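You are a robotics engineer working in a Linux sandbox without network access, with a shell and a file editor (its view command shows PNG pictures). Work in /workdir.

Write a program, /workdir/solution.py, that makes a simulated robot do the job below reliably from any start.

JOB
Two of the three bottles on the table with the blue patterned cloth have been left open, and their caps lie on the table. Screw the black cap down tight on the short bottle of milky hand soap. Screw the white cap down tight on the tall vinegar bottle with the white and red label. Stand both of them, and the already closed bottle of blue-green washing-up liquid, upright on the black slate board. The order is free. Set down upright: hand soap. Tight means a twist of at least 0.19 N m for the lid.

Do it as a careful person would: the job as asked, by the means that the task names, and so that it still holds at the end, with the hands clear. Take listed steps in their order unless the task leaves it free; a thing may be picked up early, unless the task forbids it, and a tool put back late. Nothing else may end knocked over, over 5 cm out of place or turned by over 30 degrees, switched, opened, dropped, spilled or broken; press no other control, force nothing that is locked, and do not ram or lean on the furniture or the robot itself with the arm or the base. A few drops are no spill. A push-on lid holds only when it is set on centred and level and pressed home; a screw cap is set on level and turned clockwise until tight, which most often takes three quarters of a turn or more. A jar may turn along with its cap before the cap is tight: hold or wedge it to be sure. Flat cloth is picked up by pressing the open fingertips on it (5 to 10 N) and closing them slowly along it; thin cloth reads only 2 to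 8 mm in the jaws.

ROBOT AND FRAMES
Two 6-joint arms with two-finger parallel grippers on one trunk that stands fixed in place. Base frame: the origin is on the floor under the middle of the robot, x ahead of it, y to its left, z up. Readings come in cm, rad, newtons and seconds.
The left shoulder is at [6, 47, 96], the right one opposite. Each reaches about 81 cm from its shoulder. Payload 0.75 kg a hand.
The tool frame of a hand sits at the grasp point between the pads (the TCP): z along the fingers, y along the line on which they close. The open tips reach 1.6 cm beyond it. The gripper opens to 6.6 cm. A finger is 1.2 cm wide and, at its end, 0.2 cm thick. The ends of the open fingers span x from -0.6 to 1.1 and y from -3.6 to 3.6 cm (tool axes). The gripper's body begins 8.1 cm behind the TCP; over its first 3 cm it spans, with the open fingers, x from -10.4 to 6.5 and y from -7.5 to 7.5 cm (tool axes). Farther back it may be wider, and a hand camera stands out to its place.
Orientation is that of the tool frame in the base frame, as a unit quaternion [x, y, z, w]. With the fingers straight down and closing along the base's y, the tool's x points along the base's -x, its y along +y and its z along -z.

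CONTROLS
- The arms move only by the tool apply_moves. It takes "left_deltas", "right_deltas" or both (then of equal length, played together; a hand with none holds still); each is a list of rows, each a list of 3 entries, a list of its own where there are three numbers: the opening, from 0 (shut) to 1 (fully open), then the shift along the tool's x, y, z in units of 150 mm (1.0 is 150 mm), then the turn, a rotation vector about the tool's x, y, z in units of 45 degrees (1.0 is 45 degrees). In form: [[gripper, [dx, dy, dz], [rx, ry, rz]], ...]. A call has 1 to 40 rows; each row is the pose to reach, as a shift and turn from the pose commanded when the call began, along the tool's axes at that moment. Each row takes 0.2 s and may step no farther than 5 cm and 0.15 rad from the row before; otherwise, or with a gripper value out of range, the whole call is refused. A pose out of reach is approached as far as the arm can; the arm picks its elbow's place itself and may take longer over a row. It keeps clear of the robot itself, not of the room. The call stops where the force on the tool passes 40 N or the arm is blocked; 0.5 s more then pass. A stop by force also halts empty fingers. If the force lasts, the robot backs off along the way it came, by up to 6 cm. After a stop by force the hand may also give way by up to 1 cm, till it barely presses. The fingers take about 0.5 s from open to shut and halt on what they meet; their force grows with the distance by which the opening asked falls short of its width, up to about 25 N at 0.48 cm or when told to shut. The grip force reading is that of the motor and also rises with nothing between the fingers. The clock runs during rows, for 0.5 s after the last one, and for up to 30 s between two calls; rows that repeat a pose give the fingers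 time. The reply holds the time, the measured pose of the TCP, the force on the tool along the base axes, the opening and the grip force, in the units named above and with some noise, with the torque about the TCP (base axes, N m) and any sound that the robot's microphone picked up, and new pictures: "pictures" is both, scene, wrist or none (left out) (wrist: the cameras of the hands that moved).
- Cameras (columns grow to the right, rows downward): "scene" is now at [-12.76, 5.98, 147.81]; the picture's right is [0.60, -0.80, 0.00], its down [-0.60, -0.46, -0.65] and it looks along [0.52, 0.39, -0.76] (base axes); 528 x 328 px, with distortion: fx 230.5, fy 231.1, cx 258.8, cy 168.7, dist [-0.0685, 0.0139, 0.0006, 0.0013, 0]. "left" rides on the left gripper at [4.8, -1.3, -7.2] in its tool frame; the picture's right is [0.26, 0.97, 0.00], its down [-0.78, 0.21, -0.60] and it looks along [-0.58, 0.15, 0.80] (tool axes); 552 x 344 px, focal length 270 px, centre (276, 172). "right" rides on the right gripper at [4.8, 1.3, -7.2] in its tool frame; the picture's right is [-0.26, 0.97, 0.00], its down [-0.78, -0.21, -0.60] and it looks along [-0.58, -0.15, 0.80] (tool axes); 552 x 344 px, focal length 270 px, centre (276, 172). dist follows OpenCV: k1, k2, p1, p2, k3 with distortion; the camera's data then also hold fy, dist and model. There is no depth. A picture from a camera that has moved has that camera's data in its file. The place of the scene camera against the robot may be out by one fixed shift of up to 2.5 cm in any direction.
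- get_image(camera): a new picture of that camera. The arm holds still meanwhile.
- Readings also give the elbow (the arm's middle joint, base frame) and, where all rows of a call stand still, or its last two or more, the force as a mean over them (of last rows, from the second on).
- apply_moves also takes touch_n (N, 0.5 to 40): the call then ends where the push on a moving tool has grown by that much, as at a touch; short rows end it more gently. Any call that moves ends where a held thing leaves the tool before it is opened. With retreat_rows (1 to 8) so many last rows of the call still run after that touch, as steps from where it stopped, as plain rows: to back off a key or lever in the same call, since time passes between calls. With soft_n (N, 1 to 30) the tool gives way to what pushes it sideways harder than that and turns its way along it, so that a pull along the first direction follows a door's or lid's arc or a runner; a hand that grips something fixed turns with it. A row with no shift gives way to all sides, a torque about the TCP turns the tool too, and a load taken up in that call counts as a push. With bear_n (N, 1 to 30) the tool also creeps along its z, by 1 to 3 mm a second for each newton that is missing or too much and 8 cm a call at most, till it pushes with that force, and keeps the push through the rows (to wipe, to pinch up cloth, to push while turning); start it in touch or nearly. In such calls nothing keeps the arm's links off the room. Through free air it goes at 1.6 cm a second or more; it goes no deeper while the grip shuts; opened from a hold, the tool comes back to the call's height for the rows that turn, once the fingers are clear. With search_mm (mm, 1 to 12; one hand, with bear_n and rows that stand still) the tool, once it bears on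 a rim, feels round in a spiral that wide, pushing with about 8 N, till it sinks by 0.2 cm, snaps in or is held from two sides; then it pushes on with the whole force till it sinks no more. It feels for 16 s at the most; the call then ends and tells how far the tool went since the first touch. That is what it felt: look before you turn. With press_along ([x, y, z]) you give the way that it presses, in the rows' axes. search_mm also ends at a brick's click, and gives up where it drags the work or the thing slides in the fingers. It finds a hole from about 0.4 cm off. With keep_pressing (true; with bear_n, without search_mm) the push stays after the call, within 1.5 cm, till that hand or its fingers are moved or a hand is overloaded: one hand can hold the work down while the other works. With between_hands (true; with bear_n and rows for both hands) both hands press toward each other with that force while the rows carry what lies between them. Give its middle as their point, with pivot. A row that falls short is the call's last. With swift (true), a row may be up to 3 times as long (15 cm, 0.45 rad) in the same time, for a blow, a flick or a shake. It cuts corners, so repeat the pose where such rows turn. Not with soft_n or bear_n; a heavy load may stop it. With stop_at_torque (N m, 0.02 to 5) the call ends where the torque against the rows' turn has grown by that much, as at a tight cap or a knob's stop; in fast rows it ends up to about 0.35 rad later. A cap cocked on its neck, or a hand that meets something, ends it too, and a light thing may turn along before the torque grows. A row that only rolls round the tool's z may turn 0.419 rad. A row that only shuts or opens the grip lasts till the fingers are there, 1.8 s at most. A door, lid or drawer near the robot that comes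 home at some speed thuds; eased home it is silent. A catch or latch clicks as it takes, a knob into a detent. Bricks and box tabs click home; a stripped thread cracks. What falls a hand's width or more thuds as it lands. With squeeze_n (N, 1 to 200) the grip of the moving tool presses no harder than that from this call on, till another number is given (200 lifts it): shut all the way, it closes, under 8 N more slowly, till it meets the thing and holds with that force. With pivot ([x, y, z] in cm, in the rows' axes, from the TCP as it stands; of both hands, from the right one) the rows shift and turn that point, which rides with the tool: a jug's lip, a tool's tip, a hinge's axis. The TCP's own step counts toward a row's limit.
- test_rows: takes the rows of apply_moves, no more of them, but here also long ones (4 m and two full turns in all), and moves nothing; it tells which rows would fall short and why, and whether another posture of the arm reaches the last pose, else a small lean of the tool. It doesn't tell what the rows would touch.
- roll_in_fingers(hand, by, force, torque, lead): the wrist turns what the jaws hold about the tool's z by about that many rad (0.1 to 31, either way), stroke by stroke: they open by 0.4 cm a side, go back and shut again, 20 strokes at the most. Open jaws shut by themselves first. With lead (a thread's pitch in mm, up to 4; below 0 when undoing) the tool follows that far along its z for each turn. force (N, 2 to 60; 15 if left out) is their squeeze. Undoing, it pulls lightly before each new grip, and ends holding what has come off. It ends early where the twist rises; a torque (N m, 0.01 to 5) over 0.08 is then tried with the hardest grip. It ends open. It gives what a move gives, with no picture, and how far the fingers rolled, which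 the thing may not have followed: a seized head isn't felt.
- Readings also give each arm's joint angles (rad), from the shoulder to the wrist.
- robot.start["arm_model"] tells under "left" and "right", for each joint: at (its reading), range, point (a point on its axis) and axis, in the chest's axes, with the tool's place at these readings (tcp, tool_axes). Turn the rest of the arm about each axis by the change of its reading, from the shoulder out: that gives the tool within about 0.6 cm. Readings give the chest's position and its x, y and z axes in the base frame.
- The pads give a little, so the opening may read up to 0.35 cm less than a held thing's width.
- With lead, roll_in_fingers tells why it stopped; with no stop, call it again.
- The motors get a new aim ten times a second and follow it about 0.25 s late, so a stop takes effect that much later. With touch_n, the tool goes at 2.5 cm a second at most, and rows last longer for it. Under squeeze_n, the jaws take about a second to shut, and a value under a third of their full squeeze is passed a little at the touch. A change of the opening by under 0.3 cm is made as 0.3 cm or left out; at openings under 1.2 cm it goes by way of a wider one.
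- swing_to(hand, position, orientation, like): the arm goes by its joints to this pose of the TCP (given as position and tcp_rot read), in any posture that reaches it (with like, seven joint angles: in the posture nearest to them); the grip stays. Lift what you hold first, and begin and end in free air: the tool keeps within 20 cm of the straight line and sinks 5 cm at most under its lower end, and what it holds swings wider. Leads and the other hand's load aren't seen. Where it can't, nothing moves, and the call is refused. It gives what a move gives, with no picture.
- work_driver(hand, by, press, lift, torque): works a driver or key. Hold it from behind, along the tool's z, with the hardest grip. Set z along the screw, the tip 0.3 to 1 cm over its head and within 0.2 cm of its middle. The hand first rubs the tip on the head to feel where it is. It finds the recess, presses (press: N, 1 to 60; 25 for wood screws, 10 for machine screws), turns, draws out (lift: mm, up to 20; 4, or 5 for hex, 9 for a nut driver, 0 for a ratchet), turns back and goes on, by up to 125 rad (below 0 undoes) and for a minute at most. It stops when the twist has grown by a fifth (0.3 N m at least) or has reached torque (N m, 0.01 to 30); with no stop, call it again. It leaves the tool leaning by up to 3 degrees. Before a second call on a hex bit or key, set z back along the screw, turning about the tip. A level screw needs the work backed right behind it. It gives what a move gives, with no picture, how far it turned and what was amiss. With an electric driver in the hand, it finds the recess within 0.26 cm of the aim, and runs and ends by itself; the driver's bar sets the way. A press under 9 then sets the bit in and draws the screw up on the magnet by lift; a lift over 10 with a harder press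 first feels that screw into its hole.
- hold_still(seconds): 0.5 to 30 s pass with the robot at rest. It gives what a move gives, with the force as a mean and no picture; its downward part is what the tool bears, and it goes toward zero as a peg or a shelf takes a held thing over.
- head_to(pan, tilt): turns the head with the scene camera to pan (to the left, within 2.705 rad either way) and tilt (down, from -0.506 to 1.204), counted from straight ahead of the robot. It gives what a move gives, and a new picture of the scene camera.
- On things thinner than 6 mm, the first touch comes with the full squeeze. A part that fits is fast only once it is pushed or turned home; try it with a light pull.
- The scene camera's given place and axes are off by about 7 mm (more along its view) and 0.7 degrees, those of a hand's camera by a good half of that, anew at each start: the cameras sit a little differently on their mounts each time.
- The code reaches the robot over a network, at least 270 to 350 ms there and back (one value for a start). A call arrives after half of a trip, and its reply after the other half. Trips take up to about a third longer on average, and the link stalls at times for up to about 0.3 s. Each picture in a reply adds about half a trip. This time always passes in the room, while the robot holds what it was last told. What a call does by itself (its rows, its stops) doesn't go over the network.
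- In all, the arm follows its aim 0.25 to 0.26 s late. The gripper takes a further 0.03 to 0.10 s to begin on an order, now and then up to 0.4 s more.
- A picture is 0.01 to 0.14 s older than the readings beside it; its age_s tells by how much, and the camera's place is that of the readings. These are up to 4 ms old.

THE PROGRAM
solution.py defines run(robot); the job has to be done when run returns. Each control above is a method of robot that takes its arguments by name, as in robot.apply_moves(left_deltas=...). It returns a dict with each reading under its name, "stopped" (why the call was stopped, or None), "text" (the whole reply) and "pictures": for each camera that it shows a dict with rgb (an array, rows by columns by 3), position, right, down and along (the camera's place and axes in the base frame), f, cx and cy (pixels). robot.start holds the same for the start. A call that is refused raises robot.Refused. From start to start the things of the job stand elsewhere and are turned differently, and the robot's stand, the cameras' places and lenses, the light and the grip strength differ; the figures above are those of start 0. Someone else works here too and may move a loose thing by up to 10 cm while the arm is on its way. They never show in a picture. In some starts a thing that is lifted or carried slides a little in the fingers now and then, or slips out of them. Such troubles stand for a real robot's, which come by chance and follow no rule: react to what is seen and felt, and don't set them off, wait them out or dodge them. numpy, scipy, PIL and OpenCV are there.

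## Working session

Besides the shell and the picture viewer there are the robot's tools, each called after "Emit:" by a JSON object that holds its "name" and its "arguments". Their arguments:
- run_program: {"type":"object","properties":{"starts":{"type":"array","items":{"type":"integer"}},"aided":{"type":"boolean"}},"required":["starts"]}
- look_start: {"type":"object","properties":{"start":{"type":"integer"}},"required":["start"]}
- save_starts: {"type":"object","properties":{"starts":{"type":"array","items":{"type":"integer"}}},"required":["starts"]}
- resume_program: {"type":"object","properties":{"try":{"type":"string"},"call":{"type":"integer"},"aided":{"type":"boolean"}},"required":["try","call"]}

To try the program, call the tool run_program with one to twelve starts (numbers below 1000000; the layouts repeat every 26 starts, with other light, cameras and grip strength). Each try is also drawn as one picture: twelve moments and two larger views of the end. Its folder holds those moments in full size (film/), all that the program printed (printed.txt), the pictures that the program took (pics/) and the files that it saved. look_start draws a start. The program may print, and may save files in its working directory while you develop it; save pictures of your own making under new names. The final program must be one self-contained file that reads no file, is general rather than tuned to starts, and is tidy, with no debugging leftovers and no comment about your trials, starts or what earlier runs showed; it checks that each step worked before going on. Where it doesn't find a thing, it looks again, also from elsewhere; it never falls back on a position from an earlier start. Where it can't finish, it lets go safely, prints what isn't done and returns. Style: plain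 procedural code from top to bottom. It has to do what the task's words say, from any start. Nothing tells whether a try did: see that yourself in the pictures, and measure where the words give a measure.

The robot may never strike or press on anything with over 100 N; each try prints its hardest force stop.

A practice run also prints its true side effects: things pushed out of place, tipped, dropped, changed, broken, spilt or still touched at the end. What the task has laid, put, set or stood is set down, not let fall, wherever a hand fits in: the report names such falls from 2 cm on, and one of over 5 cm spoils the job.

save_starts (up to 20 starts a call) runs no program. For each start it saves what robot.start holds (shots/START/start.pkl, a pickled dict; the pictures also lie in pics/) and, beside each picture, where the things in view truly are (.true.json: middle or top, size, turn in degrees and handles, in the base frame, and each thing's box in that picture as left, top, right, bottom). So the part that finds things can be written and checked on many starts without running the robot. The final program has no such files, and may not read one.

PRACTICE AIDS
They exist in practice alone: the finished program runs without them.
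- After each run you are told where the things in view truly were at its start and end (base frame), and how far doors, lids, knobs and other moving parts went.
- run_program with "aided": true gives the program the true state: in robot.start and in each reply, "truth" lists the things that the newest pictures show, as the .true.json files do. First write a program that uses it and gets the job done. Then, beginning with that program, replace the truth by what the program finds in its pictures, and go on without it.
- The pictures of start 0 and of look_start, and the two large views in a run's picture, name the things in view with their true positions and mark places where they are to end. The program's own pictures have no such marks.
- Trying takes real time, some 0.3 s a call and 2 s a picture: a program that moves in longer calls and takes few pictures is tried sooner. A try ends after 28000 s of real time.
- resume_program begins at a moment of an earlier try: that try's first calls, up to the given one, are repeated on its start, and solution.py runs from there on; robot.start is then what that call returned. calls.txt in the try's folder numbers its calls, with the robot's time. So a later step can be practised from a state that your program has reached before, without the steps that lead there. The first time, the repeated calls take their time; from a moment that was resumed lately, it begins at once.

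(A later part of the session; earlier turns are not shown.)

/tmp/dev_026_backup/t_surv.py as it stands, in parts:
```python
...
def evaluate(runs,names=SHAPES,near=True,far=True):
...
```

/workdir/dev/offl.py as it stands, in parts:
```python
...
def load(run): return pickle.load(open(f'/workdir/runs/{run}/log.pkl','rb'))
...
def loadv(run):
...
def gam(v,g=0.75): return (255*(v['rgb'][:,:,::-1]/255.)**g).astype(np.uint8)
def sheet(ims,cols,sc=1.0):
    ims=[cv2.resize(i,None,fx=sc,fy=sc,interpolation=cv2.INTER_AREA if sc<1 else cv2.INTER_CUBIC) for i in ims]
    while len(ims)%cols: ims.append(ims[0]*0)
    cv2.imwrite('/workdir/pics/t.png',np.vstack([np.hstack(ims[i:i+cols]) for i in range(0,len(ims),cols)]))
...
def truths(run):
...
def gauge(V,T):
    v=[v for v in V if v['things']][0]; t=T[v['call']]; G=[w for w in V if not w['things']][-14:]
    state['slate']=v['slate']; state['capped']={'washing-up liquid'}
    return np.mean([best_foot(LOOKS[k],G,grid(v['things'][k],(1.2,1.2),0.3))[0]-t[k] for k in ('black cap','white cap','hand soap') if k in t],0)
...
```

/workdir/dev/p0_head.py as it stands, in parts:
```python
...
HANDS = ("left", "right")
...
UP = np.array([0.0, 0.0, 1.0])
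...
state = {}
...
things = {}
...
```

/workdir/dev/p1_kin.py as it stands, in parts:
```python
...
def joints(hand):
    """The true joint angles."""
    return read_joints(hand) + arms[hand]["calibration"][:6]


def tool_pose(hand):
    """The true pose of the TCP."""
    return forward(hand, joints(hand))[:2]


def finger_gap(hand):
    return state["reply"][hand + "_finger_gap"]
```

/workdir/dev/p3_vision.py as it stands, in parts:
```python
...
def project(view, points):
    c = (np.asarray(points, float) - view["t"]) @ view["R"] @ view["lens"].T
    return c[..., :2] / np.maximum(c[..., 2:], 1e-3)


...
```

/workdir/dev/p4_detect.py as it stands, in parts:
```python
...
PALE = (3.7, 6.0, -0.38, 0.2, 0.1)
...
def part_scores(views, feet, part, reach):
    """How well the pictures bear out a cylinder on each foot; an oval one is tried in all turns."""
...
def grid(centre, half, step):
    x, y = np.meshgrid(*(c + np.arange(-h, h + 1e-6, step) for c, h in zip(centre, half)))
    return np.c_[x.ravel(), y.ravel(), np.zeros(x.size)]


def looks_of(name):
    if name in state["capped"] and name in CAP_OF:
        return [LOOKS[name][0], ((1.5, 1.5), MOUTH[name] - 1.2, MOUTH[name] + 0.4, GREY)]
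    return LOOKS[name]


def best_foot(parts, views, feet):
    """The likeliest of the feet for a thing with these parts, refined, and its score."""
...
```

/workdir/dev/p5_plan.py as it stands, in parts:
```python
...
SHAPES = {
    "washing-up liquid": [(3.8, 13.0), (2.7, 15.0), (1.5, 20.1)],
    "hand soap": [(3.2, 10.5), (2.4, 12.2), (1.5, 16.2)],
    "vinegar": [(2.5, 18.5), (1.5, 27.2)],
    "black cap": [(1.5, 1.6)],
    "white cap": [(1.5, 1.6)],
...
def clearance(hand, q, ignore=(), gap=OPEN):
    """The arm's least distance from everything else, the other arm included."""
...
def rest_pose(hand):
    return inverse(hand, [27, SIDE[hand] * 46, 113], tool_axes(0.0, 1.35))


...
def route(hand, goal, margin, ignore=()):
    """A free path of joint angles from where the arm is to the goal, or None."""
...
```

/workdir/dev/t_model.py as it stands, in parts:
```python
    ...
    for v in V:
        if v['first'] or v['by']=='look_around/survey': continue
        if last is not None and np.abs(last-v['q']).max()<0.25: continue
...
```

```bash
cd /workdir/dev; cat > /tmp/q.py <<'E'
import sys; sys.path.insert(0,'/workdir/dev')
from t_surv import *
t=time.time(); evaluate(sys.argv[1:],names=['washing-up liquid'],near=False); print(time.time()-t)
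E
(timeout 570 python3 /tmp/q.py 026_start3 026_start5 026_start6 026_start7 025_start0 025_start4 > /tmp/a.txt &  timeout 570 python3 /tmp/q.py 026_start8 026_start9 026_start10 026_start11 025_start1 025_start2 > /tmp/b.txt; wait); cat /tmp/a.txt /tmp/b.txt
```

```text
026_start3 31 washi 0.37/0.17 e0.0
026_start3 227 washi 0.19/0.21 e1.1 !!
026_start5 33 washi 0.38/0.07 e0.2
026_start5 215 washi 0.23/0.15 e0.1
026_start6 34 washi 0.45/0.14 e0.2
026_start6 229 washi 0.24/0.20 e0.2 !!
026_start7 33 washi 0.44/0.11 e0.1
026_start7 129 washi 0.27/0.11 e0.5
026_start7 242 washi 0.47/0.21 e0.3
025_start0 32 washi 0.40/0.15 e0.1
025_start0 155 washi 0.18/0.13 e0.8
025_start0 194 washi 0.21/0.13 e0.3
025_start0 231 washi 0.19/0.13 e0.2
025_start4 34 washi 0.47/0.11 e0.1
025_start4 209 washi 0.15/0.13 e0.3 !!
025_start4 259 washi 0.05/0.21 e1.7 !!
025_start4 300 washi 0.13/0.14 e0.7 !!
157.5351300239563
026_start8 31 washi 0.44/0.20 e0.1
026_start8 222 washi 0.14/0.15 e0.3 !!
026_start9 49 washi 0.44/0.08 e0.1
026_start9 255 washi 0.22/0.15 e0.5
026_start10 31 washi 0.46/0.13 e0.1
026_start10 67 washi 0.40/0.18 e0.1
026_start10 104 washi 0.49/0.12 e0.0
026_start11 33 washi 0.48/0.14 e0.1
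026_start11 143 washi 0.28/0.13 e0.2
026_start11 180 washi 0.27/0.12 e0.3
025_start1 33 washi 0.35/0.13 e0.2
025_start1 193 washi 0.16/0.14 e0.4 !!
025_start1 251 washi 0.00/0.09 e1.3 !!
025_start1 311 washi 0.00/0.09 e1.3 !!
025_start2 31 washi 0.43/0.11 e0.1
025_start2 210 washi 0.15/0.12 e0.1 !!
025_start2 258 washi 0.00/0.14 e1.6 !!
025_start2 308 washi 0.12/0.12 e0.4 !!
183.50375890731812
```

```bash
cd /workdir/dev; cat > t_crops.py <<'E'
from offl import *
import itertools
def note(*a): pass
# t_crops.py name run:call ...  crops of one thing in the survey that ends at call
name=[k for k in SHAPES if k.startswith(sys.argv[1])][0]; ims=[]
for a in sys.argv[2:]:
    run,c=a.split(':'); V=loadv(run); T=truths(run); g=gauge(V,T)
    G=[G for G in [list(x) for k,x in itertools.groupby(V,lambda v:v['by']=='look_around/survey') if k] if G[-1]['call']==int(c)][0]
    p=T[int(c)][name]+g; state['capped']=G[-1]['capped']; H=SHAPES[name][-1][1]
    for v in G:
        im=gam(v); im[v['mask']<255]//=2; m=project(v,p+H/2*UP)
        for z in (0,H): cv2.drawMarker(im,tuple(np.clip(project(v,p+z*UP),-999,999).astype(int).tolist()),(0,0,255),0,6)
        im=cv2.warpAffine(im,np.array([[2,0,120-2*m[0]],[0,2,120-2*m[1]]]),(240,240),flags=cv2.INTER_CUBIC)
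        cv2.putText(im,' '.join('%.2f'%part_scores([v],p+grid((0,0),(.3,.3),.3),part,0.3).max() for part in looks_of(name)),(5,18),0,0.6,(0,255,255),2); ims.append(im)
sheet(ims,6,1)
E
python3 t_crops.py wash 026_start8:222 026_start3:227 026_start6:229 026_start9:255
```

```text
(no output)
```

View /workdir/pics/t.png

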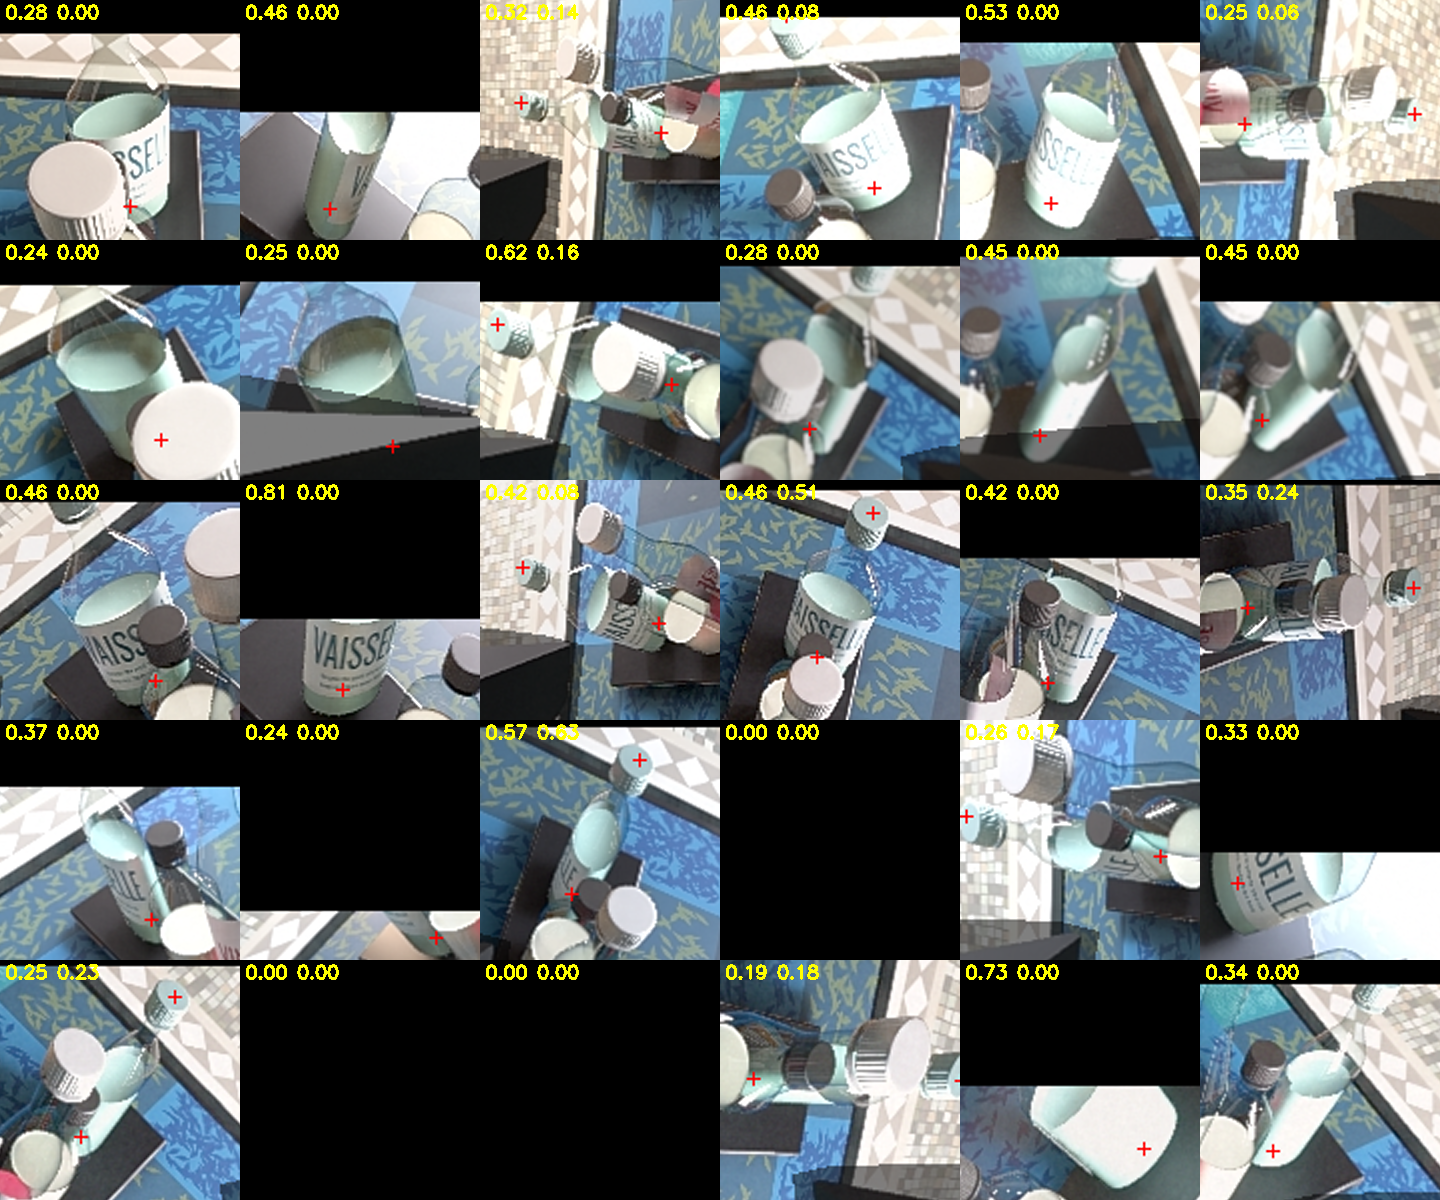

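```bash
cd /workdir/dev; cat > /tmp/q.py <<'E'
import sys; sys.path.insert(0,'/workdir/dev')
from offl import *
import itertools
def note(*a): pass
name='washing-up liquid'
for run in sys.argv[1:]:
    V=loadv(run); T=truths(run); g=gauge(V,T)
    for G in [list(x) for k,x in itertools.groupby(V,lambda v:v['by']=='look_around/survey') if k]:
        t=T[G[-1]['call']]; p=t[name]+g; out=''
        for col in (PALE,(3.7,6.0,-0.38,0.1,0.1)):
            parts=[((3.7,2.2),0.3,9.5,col)]
            f,s=best_foot(parts,G,grid(p,(0.9,0.9),0.3))
            feet=grid((51,state['middle']),(33,40),0.6); feet=feet[np.linalg.norm((feet-p)[:,:2],axis=1)>2.5]
            f2,s2=best_foot(parts,G,feet); k=min(t,key=lambda k:np.linalg.norm((t[k]-f2)[:2]))
            out+=' | %.2f/%.2f e%.1f near %s %.1f'%(s,s2,np.linalg.norm((f-p)[:2]),k[:5],np.linalg.norm((t[k]-f2)[:2]))
        print(run,G[-1]['call'],out)
E
(timeout 570 python3 /tmp/q.py 026_start3 026_start5 026_start6 026_start7 025_start0 025_start4 > /tmp/a.txt &  timeout 570 python3 /tmp/q.py 026_start8 026_start9 026_start10 026_start11 025_start1 025_start2 > /tmp/b.txt; wait); cat /tmp/a.txt /tmp/b.txt
```

```text
026_start3 31  | 0.21/0.20 e0.1 near hand  0.3 | 0.21/0.20 e0.1 near hand  0.3
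026_start3 227  | 0.29/0.21 e0.3 near washi 3.3 | 0.29/0.21 e0.3 near washi 3.3
026_start5 33  | 0.30/0.20 e0.2 near hand  0.4 | 0.30/0.20 e0.2 near hand  0.4
026_start5 215  | 0.38/0.18 e0.3 near hand  1.5 | 0.38/0.16 e0.3 near washi 1.7
026_start6 34  | 0.35/0.21 e0.2 near hand  0.6 | 0.34/0.20 e0.2 near hand  0.6
026_start6 229  | 0.37/0.18 e0.4 near hand  1.1 | 0.35/0.13 e0.3 near washi 21.9
026_start7 33  | 0.31/0.24 e0.0 near hand  0.9 | 0.31/0.24 e0.0 near hand  0.9
026_start7 129  | 0.35/0.26 e0.4 near hand  0.8 | 0.35/0.26 e0.4 near hand  0.8
026_start7 242  | 0.47/0.19 e0.3 near hand  1.1 | 0.47/0.16 e0.3 near washi 2.6
025_start0 32  | 0.35/0.20 e0.0 near hand  0.8 | 0.35/0.20 e0.0 near hand  0.5
025_start0 155  | 0.37/0.19 e0.9 near washi 2.8 | 0.37/0.19 e0.9 near washi 2.8
025_start0 194  | 0.33/0.19 e0.2 near hand  0.3 | 0.33/0.19 e0.2 near hand  0.9
025_start0 231  | 0.28/0.15 e0.2 near hand  1.2 | 0.28/0.15 e0.2 near hand  1.2
025_start4 34  | 0.42/0.24 e0.1 near hand  0.8 | 0.42/0.23 e0.1 near hand  0.7
025_start4 209  | 0.40/0.22 e0.1 near hand  0.4 | 0.40/0.20 e0.1 near hand  0.7
025_start4 259  | 0.37/0.27 e0.1 near hand  1.3 | 0.36/0.24 e0.1 near hand  1.3
025_start4 300  | 0.31/0.21 e0.3 near hand  1.5 | 0.31/0.20 e0.3 near hand  1.5
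026_start8 31  | 0.39/0.25 e0.2 near hand  0.6 | 0.39/0.21 e0.2 near hand  0.6
026_start8 222  | 0.32/0.15 e0.2 near washi 2.6 | 0.31/0.14 e0.2 near washi 2.6
026_start9 49  | 0.42/0.19 e0.2 near hand  0.6 | 0.41/0.19 e0.2 near hand  0.3
026_start9 255  | 0.29/0.14 e0.5 near hand  0.7 | 0.29/0.13 e0.4 near washi 2.0
026_start10 31  | 0.33/0.24 e0.2 near hand  0.9 | 0.32/0.24 e0.2 near hand  0.9
026_start10 67  | 0.30/0.23 e0.2 near hand  0.3 | 0.30/0.22 e0.2 near hand  0.4
026_start10 104  | 0.40/0.21 e0.1 near hand  0.7 | 0.39/0.21 e0.1 near hand  0.9
026_start11 33  | 0.41/0.24 e0.1 near hand  1.1 | 0.40/0.18 e0.1 near hand  1.1
026_start11 143  | 0.36/0.21 e0.4 near hand  0.1 | 0.36/0.20 e0.4 near hand  0.1
026_start11 180  | 0.38/0.24 e0.3 near hand  0.4 | 0.36/0.21 e0.3 near hand  0.3
025_start1 33  | 0.21/0.20 e0.3 near hand  0.9 | 0.21/0.19 e0.3 near hand  0.9
025_start1 193  | 0.20/0.19 e0.6 near hand  0.9 | 0.20/0.15 e0.6 near hand  0.9
025_start1 251  | 0.19/0.25 e0.4 near hand  1.6 | 0.19/0.19 e0.4 near hand  1.7
025_start1 311  | 0.17/0.21 e0.5 near hand  1.9 | 0.17/0.21 e0.5 near hand  1.9
025_start2 31  | 0.33/0.18 e0.0 near hand  1.1 | 0.33/0.17 e0.0 near hand  1.1
025_start2 210  | 0.22/0.24 e0.5 near hand  0.4 | 0.22/0.22 e0.5 near hand  1.3
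025_start2 258  | 0.24/0.29 e0.2 near hand  0.3 | 0.24/0.28 e0.2 near hand  0.2
025_start2 308  | 0.27/0.23 e0.4 near hand  1.2 | 0.27/0.23 e0.4 near hand  1.2
```

```bash
cd /workdir/dev; cat > t_rule.py <<'E'
from offl import *
D=[m for p in glob.glob('/workdir/pics/maps_*.pkl') for m in pickle.load(open(p,'rb'))]
x,y=np.meshgrid(np.arange(-40,41)*0.3,np.arange(-40,41)*0.3); r=np.hypot(x,y)
def ev(sel,f,least,ratio,win):
    S=[]; miss=[]
    for m in D:
        if not sel(m): continue
        s=f({k:v[0] for k,v in m['M'].items()},m['top']); near=ndimage.maximum_filter(s,5); best=ndimage.maximum_filter(s,win)
        ok=(near>least)&(near>ratio*best); S.append((near[40,40],near[40,40]/best[40,40]))
        miss.append([ok[(r>a)&(r<=b)].mean() for a,b in((1.5,2.5),(2.5,4),(4,10))])
    S=np.array(S); print('  ',len(S),'true',np.sort(S[:,0])[:4],'ratio',np.sort(S[:,1])[:4],'miss',np.mean(miss,0),np.max(miss,0))
for label,f in (('a*e',lambda M,top:np.sqrt(M['a']*M['e']) if top else M['a']),('a*(.2+b)',lambda M,top:np.sqrt(M['a']*(0.2+M['b'])) if top and 'b' in M else M['a']),('a',lambda M,top:M['a'])):
  for least,ratio,win in ((0.17,0.7,31),(0.17,0.7,71)):
    print(label,least,ratio,win)
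    for n in 'wvh': ev(lambda m:m['name'][0]==n,f,least,ratio,win)
E
python3 t_rule.py
```

```text
a*e 0.17 0.7 31
   32 true [0.21 0.26 0.29 0.31] ratio [0.88 0.89 0.93 1.  ] miss [0.09 0.03 0.03] [0.34 0.11 0.1 ]
   58 true [0.33 0.36 0.37 0.37] ratio [0.8  0.86 0.93 0.94] miss [0.09 0.01 0.02] [0.42 0.1  0.13]
   74 true [0.41 0.43 0.43 0.44] ratio [1. 1. 1. 1.] miss [0. 0. 0.] [0.04 0.   0.02]
a*e 0.17 0.7 71
   32 true [0.21 0.26 0.29 0.31] ratio [0.88 0.89 0.93 1.  ] miss [0.09 0.03 0.  ] [0.34 0.11 0.05]
   58 true [0.33 0.36 0.37 0.37] ratio [0.8  0.86 0.93 0.94] miss [0.09 0.01 0.  ] [0.42 0.1  0.04]
   74 true [0.41 0.43 0.43 0.44] ratio [1. 1. 1. 1.] miss [0. 0. 0.] [0.04 0.   0.  ]
a*(.2+b) 0.17 0.7 31
   32 true [0.33 0.35 0.35 0.37] ratio [0.83 0.84 0.89 0.9 ] miss [0.18 0.03 0.03] [0.45 0.15 0.08]
   58 true [0.33 0.35 0.37 0.37] ratio [0.8  0.83 0.86 0.93] miss [0.09 0.01 0.02] [0.75 0.22 0.09]
   74 true [0.41 0.42 0.44 0.44] ratio [1. 1. 1. 1.] miss [0. 0. 0.] [0.03 0.   0.05]
a*(.2+b) 0.17 0.7 71
   32 true [0.33 0.35 0.35 0.37] ratio [0.83 0.84 0.89 0.9 ] miss [0.18 0.03 0.  ] [0.45 0.15 0.02]
   58 true [0.33 0.35 0.37 0.37] ratio [0.8  0.83 0.86 0.93] miss [0.09 0.01 0.  ] [0.75 0.22 0.03]
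   74 true [0.41 0.42 0.44 0.44] ratio [1. 1. 1. 1.] miss [0. 0. 0.] [0.03 0.   0.  ]
a 0.17 0.7 31
   32 true [0.19 0.25 0.26 0.27] ratio [0.7  0.8  0.81 0.86] miss [0.15 0.02 0.01] [0.47 0.09 0.07]
   58 true [0.33 0.34 0.37 0.37] ratio [0.8  0.8  0.86 0.91] miss [0.07 0.01 0.01] [0.39 0.1  0.06]
   74 true [0.31 0.4  0.41 0.42] ratio [0.96 1.   1.   1.  ] miss [0. 0. 0.] [0.04 0.06 0.03]
a 0.17 0.7 71
   32 true [0.19 0.25 0.26 0.27] ratio [0.7  0.8  0.81 0.86] miss [0.15 0.02 0.  ] [0.47 0.09 0.07]
   58 true [0.33 0.34 0.37 0.37] ratio [0.8  0.8  0.86 0.91] miss [0.07 0.01 0.  ] [0.39 0.1  0.04]
   74 true [0.31 0.4  0.41 0.42] ratio [0.96 1.   1.   1.  ] miss [0. 0. 0.] [0.04 0.06 0.  ]
```

```bash
cd /workdir/dev; grep -n -B3 -A2 "no free way" ../runs/026_start{7,11}/printed.txt | cut -c1-200; cat > /tmp/q.py <<'E'
import sys; sys.path.insert(0,'/workdir/dev')
from offl import *
import re
for run in ('026_start7','026_start11'):
    txt=open(f'/workdir/runs/{run}/printed.txt').read(); n=int(re.search(r'no free way.\n\[(\d+)',txt).group(1))
    V=loadv(run); L=load(run); v=[v for v in V if v['call']<=n][-1]; things.clear(); things.update(v['things']); state.update(slate=v['slate'],unsure=False,reply=L[n][1])
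    print(run,n,things)
    for h in HANDS:
        print(h,joints(h),tool_pose(h)[0],clearance(h,joints(h)[None],(),finger_gap(h)),clearance(h,joints(h)[None],('other arm',),finger_gap(h)),[route(h,rest_pose(h),m) is not None for m in (3,2,1.2)])
E
python3 /tmp/q.py
```

```text
../runs/026_start7/printed.txt-41-   [88] stopped: stopped in row 33 (left hand): the torque grew by the amount asked; the commanded pose is now the measured one
../runs/026_start7/printed.txt-42-[92 274s] tighten [0.27 0.37 0.37 0.59] 2.79 
../runs/026_start7/printed.txt-43-[92 274s] turned hand soap 4.80 True [ 0.2   0.04 16.23] lid [42.1, 14.1, 90.3] t0 y-1.0  true [42.2, 14.1, 82.8] tilt 0 yaw -1.0
../runs/026_start7/printed.txt:44:Trouble: the right arm has no free way.
../runs/026_start7/printed.txt-45-[96 281s] trouble washi [61.4, -2.7, 86.6] t0; slate [60.7, -2.9, 75.8] t0; hand  [42.2, 14.1, 82.8] t0; vineg [32.2, -7.1, 88.3] t0; lid [42.2, 14.1, 90.2] t0; lid [
../runs/026_start7/printed.txt-46-[130 394s] slate [59.5 -2. ] -9.50 0.46 
--
../runs/026_start11/printed.txt-53-   [102] stopped: stopped in row 34 (left hand): the torque grew by the amount asked; the commanded pose is now the measured one
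../runs/026_start11/printed.txt-54-[105 294s] tighten [0.39 0.33 0.67] 2.84 
../runs/026_start11/printed.txt-55-[105 294s] turned hand soap 4.79 True [ 0.    0.05 16.29] lid [39.6, 13.8, 90.3] t0 y176.0  true [39.6, 13.8, 82.8] tilt 0 yaw -3.0
../runs/026_start11/printed.txt:56:Trouble: the right arm has no free way.
../runs/026_start11/printed.txt-57-[109 302s] trouble washi [64.1, 0.7, 86.6] t0; slate [59.0, 0.0, 75.8] t0; hand  [39.6, 13.8, 82.8] t0; vineg [28.0, -6.6, 88.3] t0; lid [39.6, 13.8, 90.2] t0; lid [
../runs/026_start11/printed.txt-58-[144 425s] slate [57.5  1. ] -0.50 0.58 
026_start7 96 {'washing-up liquid': array([61.16, -1.6 , 76.81]), 'hand soap': array([41.82, 14.55, 75.01]), 'vinegar': array([32.32, -6.94, 75.01]), 'white cap': array([ 32.12, -16.69,  75.01])}
left [ 0.74  0.48  1.28 -0.    1.38 -2.07] [42.02 14.37 94.  ] [1.13] [1.13] [True, True, True]
right [ 1.23  0.72  1.53 -1.93  0.53 -0.92] [35.97  9.61 88.07] [1.83] [1.83] [False, False, False]
026_start11 109 {'washing-up liquid': array([63.38,  1.36, 76.71]), 'hand soap': array([38.84, 14.53, 74.91]), 'vinegar': array([27.76, -6.26, 74.91]), 'white cap': array([ 26.83, -16.71,  74.91])}
left [ 0.78  0.41  1.41  0.01  1.33 -2.05] [38.93 14.25 94.32] [1.5] [1.5] [True, True, True]
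right [ 1.28  0.69  1.58 -1.91  0.57 -0.9 ] [33.35  9.62 88.1 ] [1.73] [1.73] [False, False, False]
```

```bash
cd /workdir/dev; cat >> /tmp/q.py <<'E'
    print([route('right',rest_pose('right'),m,('other arm',)) is not None for m in (3,2,1.2)], route('right',rest_pose('right'),3,('other arm',)))
E
python3 /tmp/q.py | grep -A3 '^\['
```

```text
[True, True, True] [[ 1.23  0.42  1.08 -0.8   0.71 -2.24]
 [ 0.06 -0.6   1.89 -0.01  1.63  0.06]]
026_start11 109 {'washing-up liquid': array([63.38,  1.36, 76.71]), 'hand soap': array([38.84, 14.53, 74.91]), 'vinegar': array([27.76, -6.26, 74.91]), 'white cap': array([ 26.83, -16.71,  74.91])}
left [ 0.78  0.41  1.41  0.01  1.33 -2.05] [38.93 14.25 94.32] [1.5] [1.5] [True, True, True]
--
[True, True, True] [[ 1.28  0.39  1.14 -0.86  0.74 -2.16]
 [ 0.05 -0.6   1.89 -0.01  1.64  0.05]]
```

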